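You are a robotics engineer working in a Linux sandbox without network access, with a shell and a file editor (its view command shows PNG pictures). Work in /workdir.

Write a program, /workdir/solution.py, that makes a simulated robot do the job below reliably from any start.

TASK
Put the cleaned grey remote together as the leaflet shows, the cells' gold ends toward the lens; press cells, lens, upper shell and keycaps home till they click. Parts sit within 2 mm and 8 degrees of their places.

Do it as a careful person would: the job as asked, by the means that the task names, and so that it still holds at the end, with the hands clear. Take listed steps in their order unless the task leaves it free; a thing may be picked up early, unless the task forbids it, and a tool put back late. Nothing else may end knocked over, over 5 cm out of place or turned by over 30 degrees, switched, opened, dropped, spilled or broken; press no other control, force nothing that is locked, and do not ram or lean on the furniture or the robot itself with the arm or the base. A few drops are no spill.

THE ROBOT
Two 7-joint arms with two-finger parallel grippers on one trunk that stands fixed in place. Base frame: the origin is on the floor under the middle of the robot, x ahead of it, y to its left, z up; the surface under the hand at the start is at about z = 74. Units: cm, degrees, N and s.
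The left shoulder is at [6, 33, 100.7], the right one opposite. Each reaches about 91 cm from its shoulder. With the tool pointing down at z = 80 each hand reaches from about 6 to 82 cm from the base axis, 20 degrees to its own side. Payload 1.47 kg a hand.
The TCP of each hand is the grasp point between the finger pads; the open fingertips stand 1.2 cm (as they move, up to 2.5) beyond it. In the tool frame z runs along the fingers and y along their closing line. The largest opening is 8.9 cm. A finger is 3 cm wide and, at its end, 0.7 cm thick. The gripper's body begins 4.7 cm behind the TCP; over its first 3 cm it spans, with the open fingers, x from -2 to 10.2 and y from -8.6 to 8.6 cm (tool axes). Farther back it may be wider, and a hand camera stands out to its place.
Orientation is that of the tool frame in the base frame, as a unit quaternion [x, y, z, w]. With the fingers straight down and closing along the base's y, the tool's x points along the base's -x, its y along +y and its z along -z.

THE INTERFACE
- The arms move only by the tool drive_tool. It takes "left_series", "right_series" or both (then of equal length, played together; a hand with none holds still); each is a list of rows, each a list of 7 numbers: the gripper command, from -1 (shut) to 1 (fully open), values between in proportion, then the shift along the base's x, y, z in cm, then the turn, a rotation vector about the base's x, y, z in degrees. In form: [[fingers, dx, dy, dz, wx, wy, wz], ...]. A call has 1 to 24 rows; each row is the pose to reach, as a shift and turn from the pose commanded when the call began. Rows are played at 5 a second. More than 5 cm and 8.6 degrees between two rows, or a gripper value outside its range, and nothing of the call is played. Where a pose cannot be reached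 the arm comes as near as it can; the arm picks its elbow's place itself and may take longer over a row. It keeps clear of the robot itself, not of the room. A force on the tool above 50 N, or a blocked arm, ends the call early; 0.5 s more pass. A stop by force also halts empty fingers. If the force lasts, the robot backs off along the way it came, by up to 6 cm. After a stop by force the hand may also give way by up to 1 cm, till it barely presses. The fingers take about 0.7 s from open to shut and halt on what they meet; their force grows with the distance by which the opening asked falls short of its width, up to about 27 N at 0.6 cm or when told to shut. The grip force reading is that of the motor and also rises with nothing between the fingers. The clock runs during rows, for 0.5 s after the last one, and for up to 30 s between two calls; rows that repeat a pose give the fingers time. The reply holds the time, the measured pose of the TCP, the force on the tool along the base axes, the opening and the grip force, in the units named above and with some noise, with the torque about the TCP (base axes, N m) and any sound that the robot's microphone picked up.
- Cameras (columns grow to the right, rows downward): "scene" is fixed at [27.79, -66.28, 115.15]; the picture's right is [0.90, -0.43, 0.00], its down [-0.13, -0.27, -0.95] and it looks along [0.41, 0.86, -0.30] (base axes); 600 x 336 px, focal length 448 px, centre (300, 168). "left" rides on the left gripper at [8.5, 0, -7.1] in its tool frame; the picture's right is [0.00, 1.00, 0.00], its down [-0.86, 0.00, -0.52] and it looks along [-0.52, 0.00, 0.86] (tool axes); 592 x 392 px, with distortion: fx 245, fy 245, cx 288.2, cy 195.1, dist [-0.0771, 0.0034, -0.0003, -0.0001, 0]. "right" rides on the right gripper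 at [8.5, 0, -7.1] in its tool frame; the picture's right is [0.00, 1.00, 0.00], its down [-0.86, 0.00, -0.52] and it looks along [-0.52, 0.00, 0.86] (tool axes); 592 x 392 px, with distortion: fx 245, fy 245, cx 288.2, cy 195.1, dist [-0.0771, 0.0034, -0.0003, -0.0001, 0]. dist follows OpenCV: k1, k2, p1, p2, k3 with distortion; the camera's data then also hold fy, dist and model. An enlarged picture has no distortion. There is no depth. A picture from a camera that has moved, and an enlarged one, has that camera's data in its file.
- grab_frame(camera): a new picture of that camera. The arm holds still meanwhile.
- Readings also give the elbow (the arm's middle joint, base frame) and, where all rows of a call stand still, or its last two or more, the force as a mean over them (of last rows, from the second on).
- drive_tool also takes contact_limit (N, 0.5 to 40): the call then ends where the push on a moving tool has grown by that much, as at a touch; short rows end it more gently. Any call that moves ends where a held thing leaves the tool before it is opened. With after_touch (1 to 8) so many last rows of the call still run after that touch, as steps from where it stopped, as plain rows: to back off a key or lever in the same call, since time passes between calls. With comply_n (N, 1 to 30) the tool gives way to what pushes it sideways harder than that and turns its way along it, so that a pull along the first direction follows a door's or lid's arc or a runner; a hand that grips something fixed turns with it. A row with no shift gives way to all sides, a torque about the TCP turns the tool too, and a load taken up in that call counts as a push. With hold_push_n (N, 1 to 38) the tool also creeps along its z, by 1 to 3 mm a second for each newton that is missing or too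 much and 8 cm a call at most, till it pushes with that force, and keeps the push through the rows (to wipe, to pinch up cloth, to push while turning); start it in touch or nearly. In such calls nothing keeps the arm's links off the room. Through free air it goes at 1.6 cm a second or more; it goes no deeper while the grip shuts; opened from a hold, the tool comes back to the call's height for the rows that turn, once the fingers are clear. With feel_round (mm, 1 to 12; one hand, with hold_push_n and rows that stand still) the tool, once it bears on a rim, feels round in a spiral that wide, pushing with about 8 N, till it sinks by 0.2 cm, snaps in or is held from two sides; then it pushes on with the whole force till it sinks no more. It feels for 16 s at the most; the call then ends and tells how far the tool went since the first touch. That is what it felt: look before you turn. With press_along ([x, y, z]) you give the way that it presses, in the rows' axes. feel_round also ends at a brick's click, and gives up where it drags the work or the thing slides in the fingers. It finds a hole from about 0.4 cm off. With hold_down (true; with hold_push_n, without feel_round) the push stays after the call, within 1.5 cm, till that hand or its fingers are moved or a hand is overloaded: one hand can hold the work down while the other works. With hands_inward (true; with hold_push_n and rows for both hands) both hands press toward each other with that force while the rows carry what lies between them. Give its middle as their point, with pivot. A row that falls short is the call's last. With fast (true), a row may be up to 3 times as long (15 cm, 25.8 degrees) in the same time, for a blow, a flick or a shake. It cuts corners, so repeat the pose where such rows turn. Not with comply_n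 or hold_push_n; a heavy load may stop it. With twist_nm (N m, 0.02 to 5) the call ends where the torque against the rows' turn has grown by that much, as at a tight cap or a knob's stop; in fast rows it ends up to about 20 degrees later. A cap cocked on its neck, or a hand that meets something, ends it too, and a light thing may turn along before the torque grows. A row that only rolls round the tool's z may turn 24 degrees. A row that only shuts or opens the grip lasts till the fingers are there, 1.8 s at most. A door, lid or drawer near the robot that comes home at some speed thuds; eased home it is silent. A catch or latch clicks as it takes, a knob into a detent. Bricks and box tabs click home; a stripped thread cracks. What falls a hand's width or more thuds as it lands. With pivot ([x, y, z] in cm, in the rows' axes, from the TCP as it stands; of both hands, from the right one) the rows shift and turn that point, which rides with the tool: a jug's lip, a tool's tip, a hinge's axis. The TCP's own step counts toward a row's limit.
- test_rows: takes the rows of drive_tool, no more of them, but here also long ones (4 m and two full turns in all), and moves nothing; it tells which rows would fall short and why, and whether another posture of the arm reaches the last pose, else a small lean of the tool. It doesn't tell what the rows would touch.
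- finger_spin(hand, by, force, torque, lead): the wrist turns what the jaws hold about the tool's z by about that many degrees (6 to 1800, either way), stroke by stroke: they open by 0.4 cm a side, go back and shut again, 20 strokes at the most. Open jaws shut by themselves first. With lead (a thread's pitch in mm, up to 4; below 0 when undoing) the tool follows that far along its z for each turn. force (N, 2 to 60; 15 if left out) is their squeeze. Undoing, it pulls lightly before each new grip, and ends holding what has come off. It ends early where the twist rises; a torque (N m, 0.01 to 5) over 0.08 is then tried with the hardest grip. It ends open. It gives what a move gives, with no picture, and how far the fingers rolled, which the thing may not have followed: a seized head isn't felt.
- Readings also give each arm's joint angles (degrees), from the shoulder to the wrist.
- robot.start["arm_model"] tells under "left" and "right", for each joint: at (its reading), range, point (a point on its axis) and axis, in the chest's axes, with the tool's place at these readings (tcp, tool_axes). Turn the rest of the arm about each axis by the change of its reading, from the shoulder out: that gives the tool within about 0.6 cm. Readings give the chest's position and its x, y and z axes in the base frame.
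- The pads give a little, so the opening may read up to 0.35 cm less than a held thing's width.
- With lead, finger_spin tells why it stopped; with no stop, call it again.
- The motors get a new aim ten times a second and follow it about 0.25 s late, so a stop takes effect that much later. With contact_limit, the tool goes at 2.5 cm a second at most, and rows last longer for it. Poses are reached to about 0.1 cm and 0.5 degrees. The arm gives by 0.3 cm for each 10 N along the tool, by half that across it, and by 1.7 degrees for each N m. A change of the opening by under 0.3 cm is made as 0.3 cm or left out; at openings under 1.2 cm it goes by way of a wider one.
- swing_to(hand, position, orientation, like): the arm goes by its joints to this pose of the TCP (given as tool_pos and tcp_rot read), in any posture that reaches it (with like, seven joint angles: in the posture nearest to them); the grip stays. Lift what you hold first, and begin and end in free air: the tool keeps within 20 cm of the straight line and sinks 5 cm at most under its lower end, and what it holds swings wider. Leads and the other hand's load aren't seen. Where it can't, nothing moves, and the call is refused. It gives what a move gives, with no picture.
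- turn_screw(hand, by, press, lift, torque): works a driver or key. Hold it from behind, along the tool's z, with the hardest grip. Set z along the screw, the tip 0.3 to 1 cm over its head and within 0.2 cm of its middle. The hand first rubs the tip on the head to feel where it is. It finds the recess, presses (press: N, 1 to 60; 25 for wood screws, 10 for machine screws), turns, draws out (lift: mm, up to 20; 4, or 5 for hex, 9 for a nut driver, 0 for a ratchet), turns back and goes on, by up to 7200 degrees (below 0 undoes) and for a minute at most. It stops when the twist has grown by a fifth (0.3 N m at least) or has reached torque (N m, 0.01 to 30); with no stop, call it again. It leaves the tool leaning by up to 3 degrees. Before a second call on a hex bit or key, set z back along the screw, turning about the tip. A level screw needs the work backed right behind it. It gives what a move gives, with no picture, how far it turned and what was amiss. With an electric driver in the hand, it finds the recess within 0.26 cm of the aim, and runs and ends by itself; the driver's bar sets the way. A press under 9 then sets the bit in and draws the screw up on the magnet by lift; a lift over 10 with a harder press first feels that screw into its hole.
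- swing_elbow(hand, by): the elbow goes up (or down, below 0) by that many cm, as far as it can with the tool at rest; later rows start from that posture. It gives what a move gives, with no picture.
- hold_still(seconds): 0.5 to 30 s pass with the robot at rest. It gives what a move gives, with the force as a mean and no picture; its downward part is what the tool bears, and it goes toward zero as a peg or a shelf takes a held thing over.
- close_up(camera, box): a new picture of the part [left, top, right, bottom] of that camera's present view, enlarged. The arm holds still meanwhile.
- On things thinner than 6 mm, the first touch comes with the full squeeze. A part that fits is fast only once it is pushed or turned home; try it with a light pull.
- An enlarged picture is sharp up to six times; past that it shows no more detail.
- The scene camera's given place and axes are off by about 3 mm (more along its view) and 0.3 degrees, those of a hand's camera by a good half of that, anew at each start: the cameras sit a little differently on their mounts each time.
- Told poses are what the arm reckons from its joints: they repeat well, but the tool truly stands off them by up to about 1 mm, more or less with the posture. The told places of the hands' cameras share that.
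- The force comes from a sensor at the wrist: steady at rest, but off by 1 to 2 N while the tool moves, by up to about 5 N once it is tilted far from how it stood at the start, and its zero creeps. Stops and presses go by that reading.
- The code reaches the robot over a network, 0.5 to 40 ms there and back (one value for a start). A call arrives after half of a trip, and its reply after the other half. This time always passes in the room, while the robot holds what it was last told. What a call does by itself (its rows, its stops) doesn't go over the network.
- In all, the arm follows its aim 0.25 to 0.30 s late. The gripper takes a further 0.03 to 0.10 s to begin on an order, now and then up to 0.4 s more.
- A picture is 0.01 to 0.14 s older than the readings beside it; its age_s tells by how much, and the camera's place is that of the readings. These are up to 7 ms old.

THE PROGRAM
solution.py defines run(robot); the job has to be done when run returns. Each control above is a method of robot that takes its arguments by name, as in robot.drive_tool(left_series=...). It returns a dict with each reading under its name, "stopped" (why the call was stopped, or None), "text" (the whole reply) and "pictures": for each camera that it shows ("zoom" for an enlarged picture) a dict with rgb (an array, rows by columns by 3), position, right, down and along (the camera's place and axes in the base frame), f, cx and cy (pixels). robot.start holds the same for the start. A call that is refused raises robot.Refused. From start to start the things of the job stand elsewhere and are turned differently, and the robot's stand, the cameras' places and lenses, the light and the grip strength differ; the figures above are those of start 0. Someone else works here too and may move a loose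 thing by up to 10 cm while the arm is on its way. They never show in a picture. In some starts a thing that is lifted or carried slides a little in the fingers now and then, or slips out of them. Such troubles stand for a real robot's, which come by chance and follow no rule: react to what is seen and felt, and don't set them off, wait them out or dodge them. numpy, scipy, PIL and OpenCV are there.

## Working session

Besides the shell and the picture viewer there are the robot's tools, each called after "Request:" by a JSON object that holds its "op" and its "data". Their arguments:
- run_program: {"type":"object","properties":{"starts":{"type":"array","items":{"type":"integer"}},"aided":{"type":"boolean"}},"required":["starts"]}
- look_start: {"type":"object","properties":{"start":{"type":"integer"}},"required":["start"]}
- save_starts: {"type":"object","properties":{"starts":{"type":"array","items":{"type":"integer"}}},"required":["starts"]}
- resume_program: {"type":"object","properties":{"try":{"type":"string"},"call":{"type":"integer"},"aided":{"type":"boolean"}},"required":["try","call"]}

Start 0 reads:
time_s: 0.0
left_tool_pos: [36.52, 14.13, 109.18]
left_tcp_rot: [0.0, 1.0, 0.0, 0.0]
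left_contact_force: [0.0, 0.0, 0.0]
left_ft_torque: [0.0, 0.0, 0.0]
left_opening: 8.88
left_gripper_force: 0.1
left_joint angles: [61.3, -25.4, -22.8, 118.7, -9.6, 85.0, -138.7]
left_elbow: [3.8, 41.2, 129.2]
right_tool_pos: [43.16, -16.73, 103.56]
right_tcp_rot: [0.0, 1.0, 0.0, 0.0]
right_contact_force: [0.0, 0.0, 0.0]
right_ft_torque: [0.0, 0.0, 0.0]
right_opening: 8.88
right_gripper_force: 0.1
right_joint angles: [82.6, -23.8, -49.6, 119.8, -18.4, 76.8, -140.2]
right_elbow: [8.8, -42.1, 128.9]
chest position: [-0.01, -0.0, 100.69]
chest axes: [[1.0, 0.0, 0.0], [0.0, 1.0, 0.0], [0.0, 0.0, 1.0]]
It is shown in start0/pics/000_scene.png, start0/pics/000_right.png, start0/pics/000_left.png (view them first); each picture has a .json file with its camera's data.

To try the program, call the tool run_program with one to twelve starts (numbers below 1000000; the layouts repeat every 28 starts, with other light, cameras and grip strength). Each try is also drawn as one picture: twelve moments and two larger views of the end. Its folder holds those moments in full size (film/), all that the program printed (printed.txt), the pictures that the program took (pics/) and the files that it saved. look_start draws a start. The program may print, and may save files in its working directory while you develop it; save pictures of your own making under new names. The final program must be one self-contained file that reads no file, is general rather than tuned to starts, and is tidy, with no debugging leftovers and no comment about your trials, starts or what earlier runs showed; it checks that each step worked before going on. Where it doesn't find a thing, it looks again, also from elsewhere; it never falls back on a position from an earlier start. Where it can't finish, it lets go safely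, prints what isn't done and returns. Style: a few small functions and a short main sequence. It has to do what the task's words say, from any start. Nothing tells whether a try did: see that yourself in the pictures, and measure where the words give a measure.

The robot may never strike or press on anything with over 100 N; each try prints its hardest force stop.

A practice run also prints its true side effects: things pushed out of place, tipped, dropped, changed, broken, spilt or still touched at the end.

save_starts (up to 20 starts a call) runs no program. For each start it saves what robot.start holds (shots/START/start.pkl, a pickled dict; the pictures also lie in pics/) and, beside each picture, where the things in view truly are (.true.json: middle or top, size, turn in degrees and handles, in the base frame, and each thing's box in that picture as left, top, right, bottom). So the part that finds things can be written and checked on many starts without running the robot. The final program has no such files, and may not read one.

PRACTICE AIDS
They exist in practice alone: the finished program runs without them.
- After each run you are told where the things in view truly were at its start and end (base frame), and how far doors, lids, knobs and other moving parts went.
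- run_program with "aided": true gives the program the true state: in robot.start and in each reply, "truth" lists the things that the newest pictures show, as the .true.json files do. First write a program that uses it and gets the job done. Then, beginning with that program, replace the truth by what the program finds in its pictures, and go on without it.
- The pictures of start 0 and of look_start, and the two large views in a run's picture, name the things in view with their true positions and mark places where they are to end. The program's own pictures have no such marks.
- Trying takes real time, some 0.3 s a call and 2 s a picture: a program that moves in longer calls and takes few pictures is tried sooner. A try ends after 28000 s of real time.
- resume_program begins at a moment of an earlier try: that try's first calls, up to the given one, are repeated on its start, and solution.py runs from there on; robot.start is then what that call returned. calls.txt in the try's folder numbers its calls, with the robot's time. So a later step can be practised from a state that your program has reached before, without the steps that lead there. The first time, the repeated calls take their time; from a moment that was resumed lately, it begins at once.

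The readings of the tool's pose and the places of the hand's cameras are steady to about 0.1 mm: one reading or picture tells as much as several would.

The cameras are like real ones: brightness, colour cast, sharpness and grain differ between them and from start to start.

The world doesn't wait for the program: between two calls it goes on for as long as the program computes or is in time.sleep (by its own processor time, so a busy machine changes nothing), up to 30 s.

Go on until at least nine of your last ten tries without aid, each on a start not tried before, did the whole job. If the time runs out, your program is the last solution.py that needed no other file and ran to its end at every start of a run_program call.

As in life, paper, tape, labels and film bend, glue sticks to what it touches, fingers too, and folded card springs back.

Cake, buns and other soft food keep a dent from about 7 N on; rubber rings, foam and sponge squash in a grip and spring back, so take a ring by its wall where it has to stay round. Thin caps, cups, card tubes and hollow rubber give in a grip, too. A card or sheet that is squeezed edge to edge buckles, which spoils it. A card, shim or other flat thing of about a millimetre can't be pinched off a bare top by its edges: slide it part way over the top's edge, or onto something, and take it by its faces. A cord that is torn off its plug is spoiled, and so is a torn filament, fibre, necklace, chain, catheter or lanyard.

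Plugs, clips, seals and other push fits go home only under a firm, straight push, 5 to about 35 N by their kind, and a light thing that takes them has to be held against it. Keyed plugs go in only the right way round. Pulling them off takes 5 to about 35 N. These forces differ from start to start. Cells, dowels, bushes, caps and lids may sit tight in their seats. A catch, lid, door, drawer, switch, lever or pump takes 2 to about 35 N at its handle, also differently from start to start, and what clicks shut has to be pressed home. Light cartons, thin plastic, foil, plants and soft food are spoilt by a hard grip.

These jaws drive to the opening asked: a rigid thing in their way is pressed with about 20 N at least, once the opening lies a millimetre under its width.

```bash
cd /workdir; ls -laR . | head -50; cat start0/pics/*.json; nproc; free -g; python3 -c "import numpy, scipy, cv2, PIL; print(numpy.__version__, scipy.__version__, cv2.__version__, PIL.__version__)"; pip list 2>/dev/null
```

```text
.:
total 16
drwxr-xr-x  4 agent agent 4096 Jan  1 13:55 .
drwxr-xr-x 22 root  root  4096 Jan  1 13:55 ..
drwxr-xr-x  2 agent agent 4096 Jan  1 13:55 pics
drwxr-xr-x  3 agent agent 4096 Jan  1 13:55 start0

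./pics:
total 8
drwxr-xr-x 2 agent agent 4096 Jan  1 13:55 .
drwxr-xr-x 4 agent agent 4096 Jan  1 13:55 ..

./start0:
total 12
drwxr-xr-x 3 agent agent 4096 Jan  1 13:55 .
drwxr-xr-x 4 agent agent 4096 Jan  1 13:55 ..
drwxr-xr-x 2 agent agent 4096 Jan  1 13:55 pics

./start0/pics:
total 932
drwxr-xr-x 2 agent agent   4096 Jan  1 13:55 .
drwxr-xr-x 3 agent agent   4096 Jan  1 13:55 ..
-rw-r--r-- 1 agent agent    273 Jan  1  1970 000_left.json
-rw-r--r-- 1 agent agent 286084 Jan  1  1970 000_left.png
-rw-r--r-- 1 agent agent    276 Jan  1  1970 000_right.json
-rw-r--r-- 1 agent agent 346380 Jan  1  1970 000_right.png
-rw-r--r-- 1 agent agent    197 Jan  1  1970 000_scene.json
-rw-r--r-- 1 agent agent 296181 Jan  1  1970 000_scene.png
{"position": [28.03, 14.13, 116.22], "right": [0.0009, 1.0, 0.0004], "down": [0.8558, -0.0009, 0.5173], "along": [0.5173, -0.0001, -0.8558], "f": 245.0, "cx": 288.2, "cy": 195.1, "fy": 245.0, "dist": [-0.0771, 0.0034, -0.0003, -0.0001, 0], "model": "radial", "age_s": 0.05}{"position": [34.68, -16.81, 110.68], "right": [0.0019, 1.0, -0.0003], "down": [0.8558, -0.0014, 0.5173], "along": [0.5173, -0.0013, -0.8558], "f": 245.0, "cx": 288.2, "cy": 195.1, "fy": 245.0, "dist": [-0.0771, 0.0034, -0.0003, -0.0001, 0], "model": "radial", "age_s": 0.028}{"position": [27.79, -66.28, 115.15], "right": [0.9031, -0.4294, 0.0], "down": [-0.1303, -0.2741, -0.9528], "along": [0.4092, 0.8605, -0.3035], "f": 448.0, "cx": 300.0, "cy": 168.0, "age_s": 0.037}2
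               total        used        free      shared  buff/cache   available
Mem:               3           0           3           0           0           3
Swap:              0           0           0
2.3.5 1.16.1 4.12.0 12.3.0
```

View /workdir/start0/pics/000_scene.png

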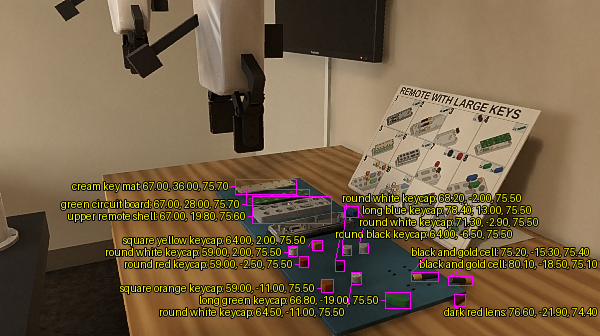

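View /workdir/start0/pics/000_right.png

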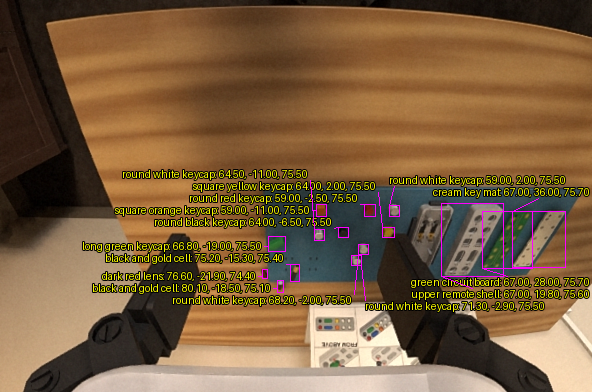

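View /workdir/start0/pics/000_left.png

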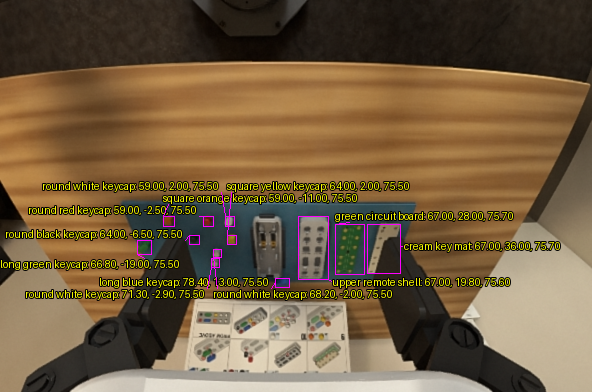

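Request:
{"op": "save_starts", "data": {"starts": [0,1,2,3,4,5,6,7,8,9,10,11,12,13]}}

```text
shots/0: start.pkl, pics/000_scene.true.json, pics/000_right.true.json, pics/000_left.true.json
shots/1: start.pkl, pics/000_scene.true.json, pics/000_right.true.json, pics/000_left.true.json
shots/2: start.pkl, pics/000_scene.true.json, pics/000_right.true.json, pics/000_left.true.json
shots/3: start.pkl, pics/000_scene.true.json, pics/000_right.true.json, pics/000_left.true.json
shots/4: start.pkl, pics/000_scene.true.json, pics/000_right.true.json, pics/000_left.true.json
shots/5: start.pkl, pics/000_scene.true.json, pics/000_right.true.json, pics/000_left.true.json
shots/6: start.pkl, pics/000_scene.true.json, pics/000_right.true.json, pics/000_left.true.json
shots/7: start.pkl, pics/000_scene.true.json, pics/000_right.true.json, pics/000_left.true.json
shots/8: start.pkl, pics/000_scene.true.json, pics/000_right.true.json, pics/000_left.true.json
shots/9: start.pkl, pics/000_scene.true.json, pics/000_right.true.json, pics/000_left.true.json
shots/10: start.pkl, pics/000_scene.true.json, pics/000_right.true.json, pics/000_left.true.json
shots/11: start.pkl, pics/000_scene.true.json, pics/000_right.true.json, pics/000_left.true.json
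shots/12: start.pkl, pics/000_scene.true.json, pics/000_right.true.json, pics/000_left.true.json
shots/13: start.pkl, pics/000_scene.true.json, pics/000_right.true.json, pics/000_left.true.json
```

Request:
{"op": "look_start", "data": {"start": 1}}

```text
time_s: 0.0
left_tool_pos: [39.01, 3.26, 105.05]
left_tcp_rot: [0.0, 1.0, 0.0, 0.001]
left_contact_force: [0.0, 0.0, 0.0]
left_ft_torque: [0.0, 0.0, 0.0]
left_opening: 8.88
left_gripper_force: 0.0
left_joint angles: [32.5, -7.0, 8.9, 110.8, 1.1, 76.1, -138.9]
left_elbow: [6.9, 31.51, 130.4]
right_tool_pos: [40.07, -35.32, 103.71]
right_tcp_rot: [0.0, 1.0, 0.0, 0.0]
right_contact_force: [0.0, 0.0, 0.0]
right_ft_torque: [0.0, 0.0, 0.0]
right_opening: 8.88
right_gripper_force: 0.1
right_joint angles: [-62.0, -40.5, 42.9, 129.4, 26.5, 83.4, 150.0]
right_elbow: [1.59, -17.11, 125.49]
chest position: [0.0, -0.01, 100.7]
chest axes: [[1.0, 0.0, 0.0], [0.0, 1.0, 0.0], [0.0, 0.0, 1.0]]
pictures: runs/002_start1/pics/000_scene.png, runs/002_start1/pics/000_right.png, runs/002_start1/pics/000_left.png
```

```bash
cd /workdir; ls shots/0/pics; cat shots/0/pics/000_scene.true.json; echo; python3 -c "
import pickle
d=pickle.load(open('shots/0/start.pkl','rb'))
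for k,v in d.items():
    if k!='pictures': print(k, v)
print({k:{a:(b if a!='rgb' else b.shape) for a,b in v.items()} for k,v in d['pictures'].items()})
"
```

```text
000_left.json
000_left.png
000_left.true.json
000_right.json
000_right.png
000_right.true.json
000_scene.json
000_scene.png
000_scene.true.json
{"time_s": 0.0, "things": [{"name": "green circuit board", "centre": [67.0, 28.0, 75.7], "size": [4.4, 15.0, 0.2], "yaw": -90.0, "tilt": 0, "foot_top_z": [75.6, 75.8], "box": [246, 189, 309, 205]}, {"name": "cream key mat", "centre": [67.0, 36.0, 75.7], "size": [4.4, 15.0, 0.3], "yaw": -90.0, "tilt": 0, "foot_top_z": [75.6, 75.9], "box": [235, 179, 296, 194]}, {"name": "black and gold cell", "centre": [80.1, -18.5, 75.1], "size": [1.0, 4.4, 1.0], "yaw": -95.0, "tilt": 17, "foot_top_z": [73.9, 76.3], "box": [448, 276, 472, 285]}, {"name": "black and gold cell", "centre": [75.2, -15.3, 75.4], "size": [1.0, 4.4, 1.0], "yaw": 76.0, "tilt": 0, "foot_top_z": [74.9, 75.9], "box": [411, 272, 438, 281]}, {"name": "dark red lens", "centre": [76.6, -21.9, 74.4], "size": [2.0, 0.8, 0.9], "yaw": -167.0, "tilt": 0, "foot_top_z": [74.0, 74.9], "box": [454, 294, 465, 306]}, {"name": "upper remote shell", "centre": [67.0, 19.8, 75.6], "size": [5.8, 17.6, 1.5], "yaw": -90.0, "tilt": 0, "foot_top_z": [74.9, 76.4], "box": [252, 196, 331, 223]}, {"name": "round red keycap", "centre": [59.0, -2.5, 75.5], "size": [1.6, 1.6, 1.3], "yaw": -90.0, "tilt": 0, "foot_top_z": [74.9, 76.2], "box": [299, 256, 308, 267]}, {"name": "round black keycap", "centre": [64.0, -6.5, 75.5], "size": [1.6, 1.6, 1.3], "yaw": -90.0, "tilt": 0, "foot_top_z": [74.9, 76.2], "box": [335, 260, 344, 271]}, {"name": "long blue keycap", "centre": [78.4, 13.0, 75.5], "size": [1.5, 3.6, 1.3], "yaw": -169.0, "tilt": 0, "foot_top_z":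 [74.9, 76.2], "box": [344, 206, 358, 217]}, {"name": "long green keycap", "centre": [66.8, -19.0, 75.5], "size": [1.5, 3.6, 1.3], "yaw": 36.0, "tilt": 0, "foot_top_z": [74.9, 76.2], "box": [385, 292, 410, 308]}, {"name": "square orange keycap", "centre": [59.0, -11.0, 75.5], "size": [1.6, 1.6, 1.3], "yaw": -90.0, "tilt": 0, "foot_top_z": [74.9, 76.2], "box": [321, 279, 333, 292]}, {"name": "square yellow keycap", "centre": [64.0, 2.0, 75.5], "size": [1.6, 1.6, 1.3], "yaw": -90.0, "tilt": 0, "foot_top_z": [74.9, 76.2], "box": [312, 240, 322, 250]}, {"name": "round white keycap", "centre": [59.0, 2.0, 75.5], "size": [1.6, 1.6, 1.3], "yaw": -90.0, "tilt": 0, "foot_top_z": [74.9, 76.2], "box": [288, 246, 297, 256]}, {"name": "round white keycap", "centre": [68.2, -2.0, 75.5], "size": [1.6, 1.6, 1.3], "yaw": -90.0, "tilt": 0, "foot_top_z": [74.9, 76.2], "box": [342, 245, 351, 255]}, {"name": "round white keycap", "centre": [64.5, -11.0, 75.5], "size": [1.6, 1.6, 1.3], "yaw": -90.0, "tilt": 0, "foot_top_z": [74.9, 76.2], "box": [351, 272, 361, 284]}, {"name": "round white keycap", "centre": [71.3, -2.9, 75.5], "size": [1.6, 1.6, 1.3], "yaw": -84.0, "tilt": 0, "foot_top_z": [74.9, 76.2], "box": [359, 243, 368, 253]}]}
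stopped None
text time_s: 0.0
left_tool_pos: [36.52, 14.13, 109.18]
left_tcp_rot: [0.0, 1.0, 0.0, 0.0]
left_contact_force: [0.0, 0.0, 0.0]
left_ft_torque: [0.0, 0.0, 0.0]
left_opening: 8.88
left_gripper_force: 0.1
left_joint angles: [61.3, -25.4, -22.8, 118.7, -9.6, 85.0, -138.7]
left_elbow: [3.8, 41.2, 129.2]
right_tool_pos: [43.16, -16.73, 103.56]
right_tcp_rot: [0.0, 1.0, 0.0, 0.0]
right_contact_force: [0.0, 0.0, 0.0]
right_ft_torque: [0.0, 0.0, 0.0]
right_opening: 8.88
right_gripper_force: 0.1
right_joint angles: [82.6, -23.8, -49.6, 119.8, -18.4, 76.8, -140.2]
right_elbow: [8.8, -42.1, 128.9]
chest position: [-0.01, -0.0, 100.69]
chest axes: [[1.0, 0.0, 0.0], [0.0, 1.0, 0.0], [0.0, 0.0, 1.0]]
time_s 0.0
left_tool_pos [36.52, 14.13, 109.18]
left_tcp_rot [0.0, 1.0, 0.0, 0.0]
left_contact_force [0.0, 0.0, 0.0]
left_ft_torque [0.0, 0.0, 0.0]
left_opening 8.88
left_gripper_force 0.1
left_joint angles [61.3, -25.4, -22.8, 118.7, -9.6, 85.0, -138.7]
left_elbow [3.8, 41.2, 129.2]
right_tool_pos [43.16, -16.73, 103.56]
right_tcp_rot [0.0, 1.0, 0.0, 0.0]
right_contact_force [0.0, 0.0, 0.0]
right_ft_torque [0.0, 0.0, 0.0]
right_opening 8.88
right_gripper_force 0.1
right_joint angles [82.6, -23.8, -49.6, 119.8, -18.4, 76.8, -140.2]
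right_elbow [8.8, -42.1, 128.9]
chest position [-0.01, -0.0, 100.69]
chest axes [[1.0, 0.0, 0.0], [0.0, 1.0, 0.0], [0.0, 0.0, 1.0]]
arm_model {'left': {'at': [61.25, -25.4, -22.77, 118.72, -9.59, 85.0, -138.66], 'range': [[-175.0, 175.0], [-116.0, 118.0], [-175.0, 175.0], [-3.0, 181.0], [-175.0, 175.0], [-95.0, 178.0], [-175.0, 175.0]], 'point': [[6.0, 33.0, 0.0], [6.0, 33.0, 0.0], [-0.04, 44.02, 26.47], [3.84, 41.16, 28.54], [30.82, 19.16, 33.17], [30.82, 19.16, 33.17], [36.52, 14.14, 23.47]], 'axis': [[0.0, 0.0, -1.0], [0.8768, 0.4809, 0.0], [0.2063, -0.376, -0.9034], [0.6403, 0.75, -0.166], [-0.748, 0.6579, 0.0873], [0.6604, 0.7509, -0.0001], [0.0002, 0.0, 1.0]], 'slides': [False, False, False, False, False, False, False], 'tcp': [36.52, 14.14, 8.49], 'tool_axes': [[-1.0, -0.0001, 0.0002], [-0.0001, 1.0, 0.0], [-0.0002, 0.0, -1.0]]}, 'right': {'at': [82.58, -23.78, -49.65, 119.78, -18.39, 76.85, -140.17], 'range': [[-175.0, 175.0], [-116.0, 118.0], [-175.0, 175.0], [-3.0, 181.0], [-175.0, 175.0], [-95.0, 178.0], [-175.0, 175.0]], 'point': [[6.0, -33.0, 0.0], [6.0, -33.0, 0.0], [4.47, -44.71, 26.81], [8.84, -42.15, 28.18], [37.32, -21.61, 27.54], [37.32, -21.61, 27.54], [43.16, -16.75, 17.84]], 'axis': [[0.0, 0.0, 1.0], [-0.9916, 0.1291, 0.0], [-0.0521, -0.3998, 0.9151], [-0.552, 0.7751, 0.3073], [0.7482, 0.6231, -0.2279], [-0.64, 0.7684, 0.0], [-0.0003, -0.0002, -1.0]], 'slides': [False, False, False, False, False, False, False], 'tcp': [43.15, -16.75, 2.86], 'tool_axes': [[-1.0, 0.0007, 0.0003], [0.0007, 1.0, -0.0002], [-0.0003, -0.0002, -1.0]]}}
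{'scene': {'position': array([ 27.79, -66.28, 115.15]), 'right': array([ 0.9031, -0.4294,  0.    ]), 'down': array([-0.1303, -0.2741, -0.9528]), 'along': array([ 0.4092,  0.8605, -0.3035]), 'f': 448.0, 'cx': 300.0, 'cy': 168.0, 'age_s': 0.037, 'rgb': (336, 600, 3)}, 'right': {'position': array([ 34.68, -16.81, 110.68]), 'right': array([ 1.9e-03,  1.0e+00, -3.0e-04]), 'down': array([ 0.8558, -0.0014,  0.5173]), 'along': array([ 0.5173, -0.0013, -0.8558]), 'f': 245.0, 'cx': 288.2, 'cy': 195.1, 'fy': 245.0, 'dist': array([-0.0771,  0.0034, -0.0003, -0.0001,  0.    ]), 'model': 'radial', 'age_s': 0.028, 'rgb': (392, 592, 3)}, 'left': {'position': array([ 28.03,  14.13, 116.22]), 'right': array([9.e-04, 1.e+00, 4.e-04]), 'down': array([ 0.8558, -0.0009,  0.5173]), 'along': array([ 5.173e-01, -1.000e-04, -8.558e-01]), 'f': 245.0, 'cx': 288.2, 'cy': 195.1, 'fy': 245.0, 'dist': array([-0.0771,  0.0034, -0.0003, -0.0001,  0.    ]), 'model': 'radial', 'age_s': 0.05, 'rgb': (392, 592, 3)}}
```

```bash
cd /workdir; python3 -c "
import pickle, numpy as np
from PIL import Image
rows=[]
for s in range(0,6):
    d=pickle.load(open(f'shots/{s}/start.pkl','rb'))
    ims=[]
    for c in ['scene','left','right']:
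        a=np.zeros((392,600,3),np.uint8); r=d['pictures'][c]['rgb']; a[:r.shape[0],:r.shape[1]]=r; ims.append(a)
    rows.append(np.hstack(ims))
Image.fromarray(np.vstack(rows[:3])).save('/tmp/a.png')
Image.fromarray(np.vstack(rows[3:])).save('/tmp/b.png')
"
```

```text
(no output)
```

View /tmp/a.png

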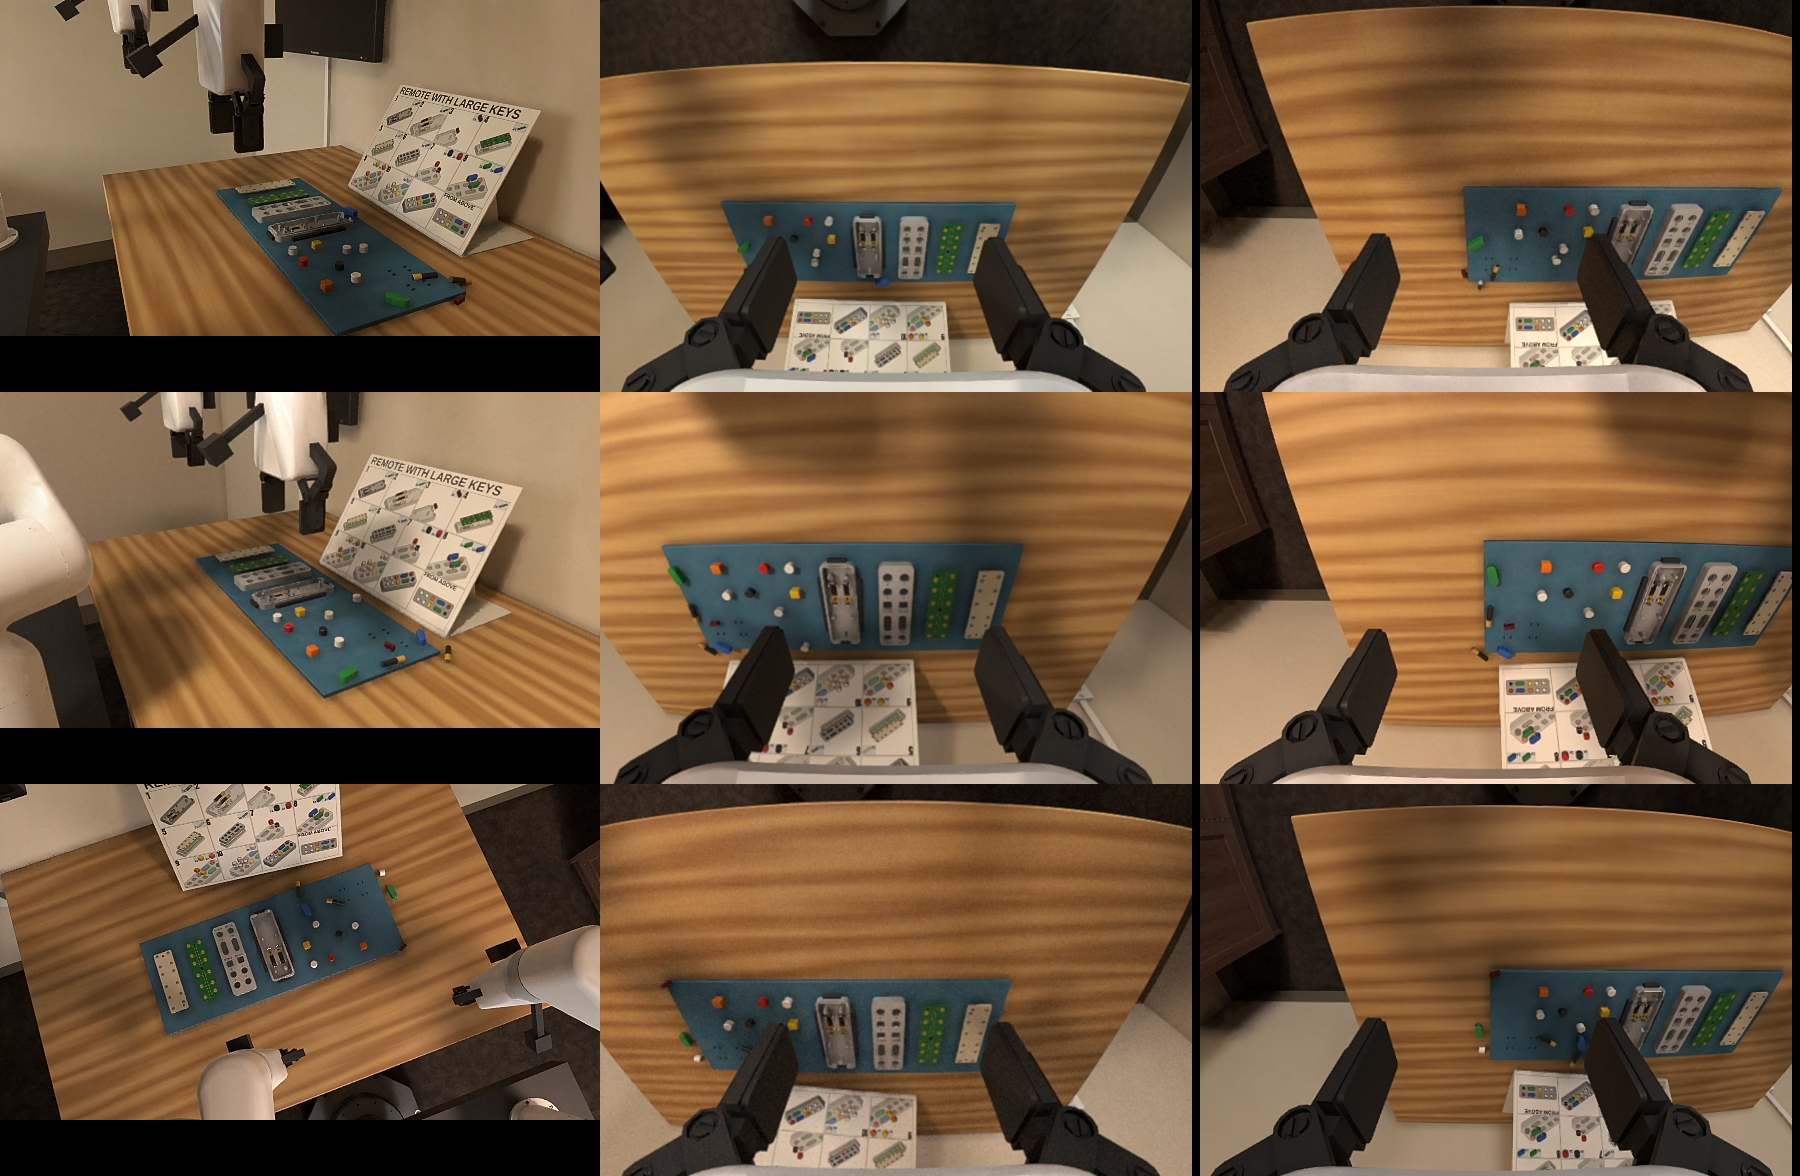

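View /tmp/b.png

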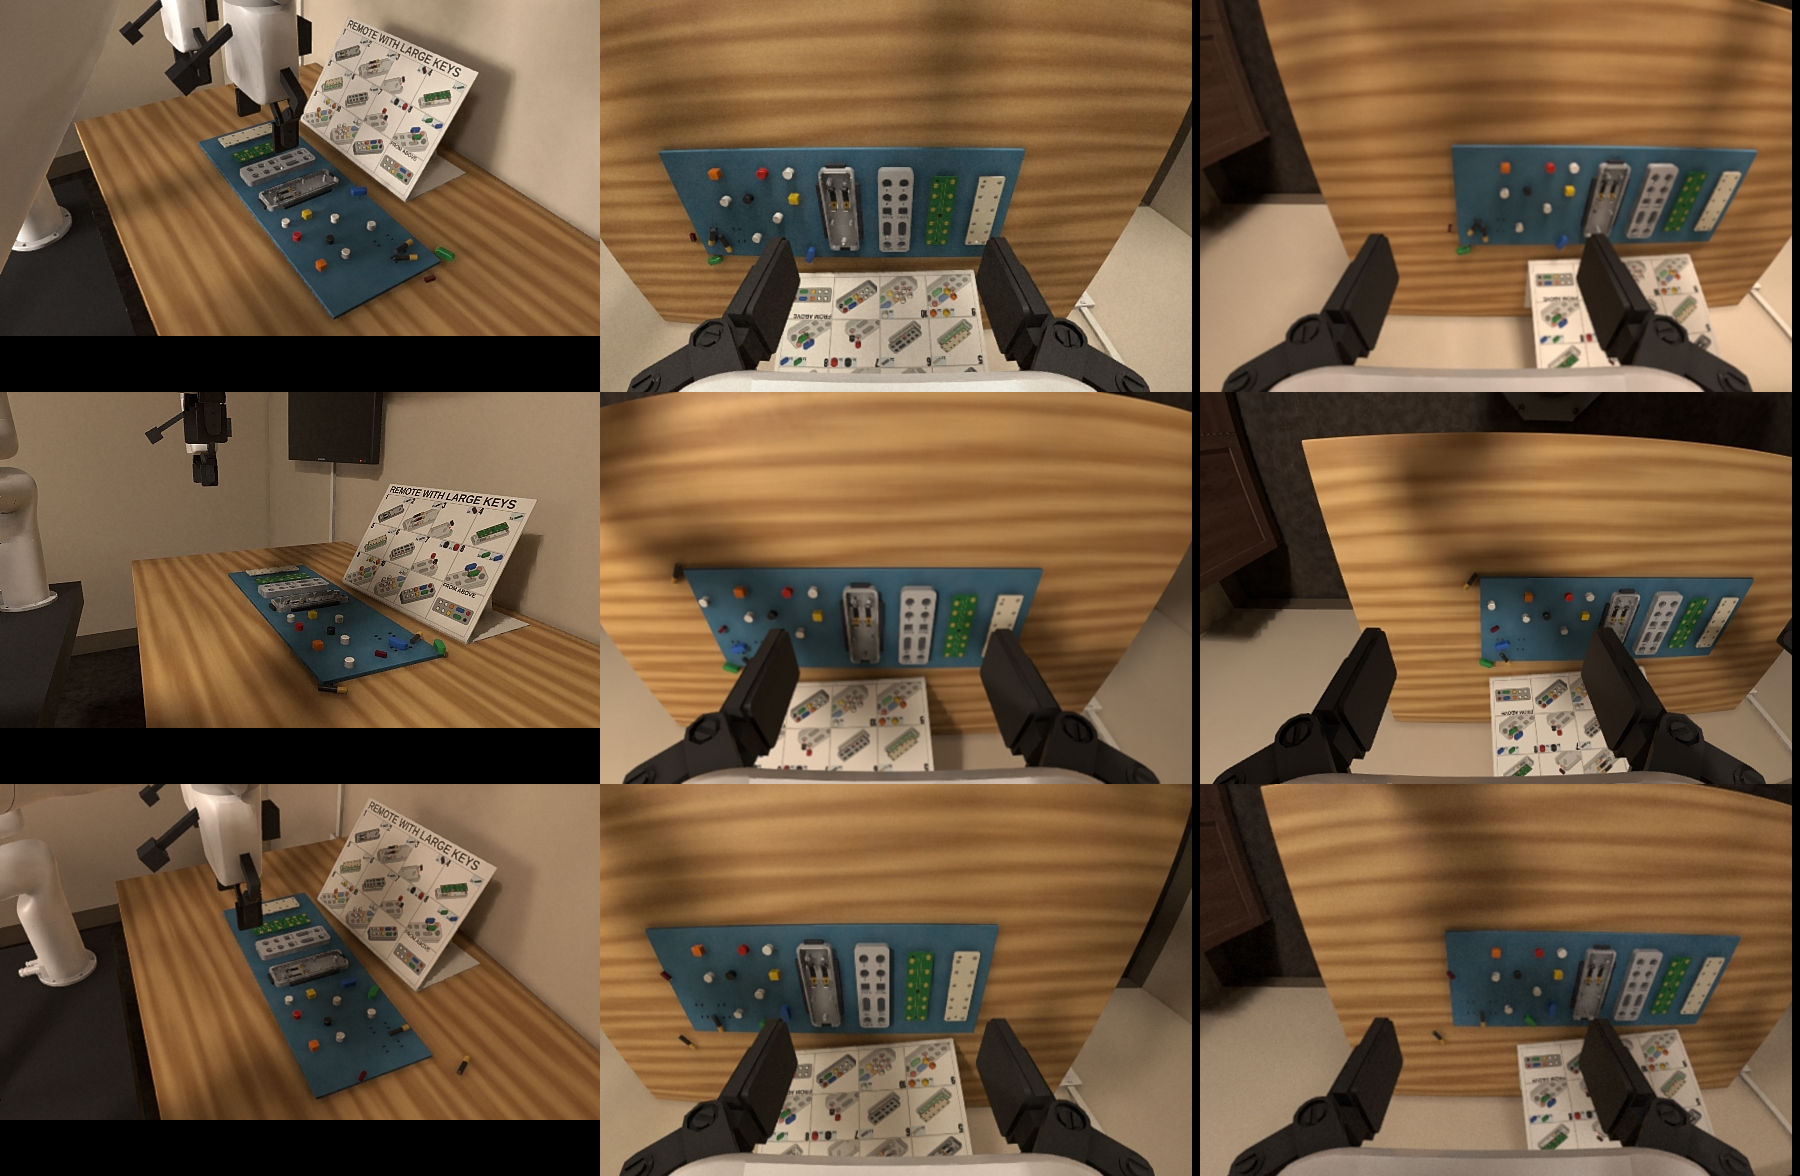

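Request:
{"op": "save_starts", "data": {"starts": [14,15,16,17,18,19,20,21,22,23,24,25,26,27]}}

```text
shots/14: start.pkl, pics/000_scene.true.json, pics/000_right.true.json, pics/000_left.true.json
shots/15: start.pkl, pics/000_scene.true.json, pics/000_right.true.json, pics/000_left.true.json
shots/16: start.pkl, pics/000_scene.true.json, pics/000_right.true.json, pics/000_left.true.json
shots/17: start.pkl, pics/000_scene.true.json, pics/000_right.true.json, pics/000_left.true.json
shots/18: start.pkl, pics/000_scene.true.json, pics/000_right.true.json, pics/000_left.true.json
shots/19: start.pkl, pics/000_scene.true.json, pics/000_right.true.json, pics/000_left.true.json
shots/20: start.pkl, pics/000_scene.true.json, pics/000_right.true.json, pics/000_left.true.json
shots/21: start.pkl, pics/000_scene.true.json, pics/000_right.true.json, pics/000_left.true.json
shots/22: start.pkl, pics/000_scene.true.json, pics/000_right.true.json, pics/000_left.true.json
shots/23: start.pkl, pics/000_scene.true.json, pics/000_right.true.json, pics/000_left.true.json
shots/24: start.pkl, pics/000_scene.true.json, pics/000_right.true.json, pics/000_left.true.json
start 25: the simulator could not run this start; take another
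shots/26: start.pkl, pics/000_scene.true.json, pics/000_right.true.json, pics/000_left.true.json
shots/27: start.pkl, pics/000_scene.true.json, pics/000_right.true.json, pics/000_left.true.json
```

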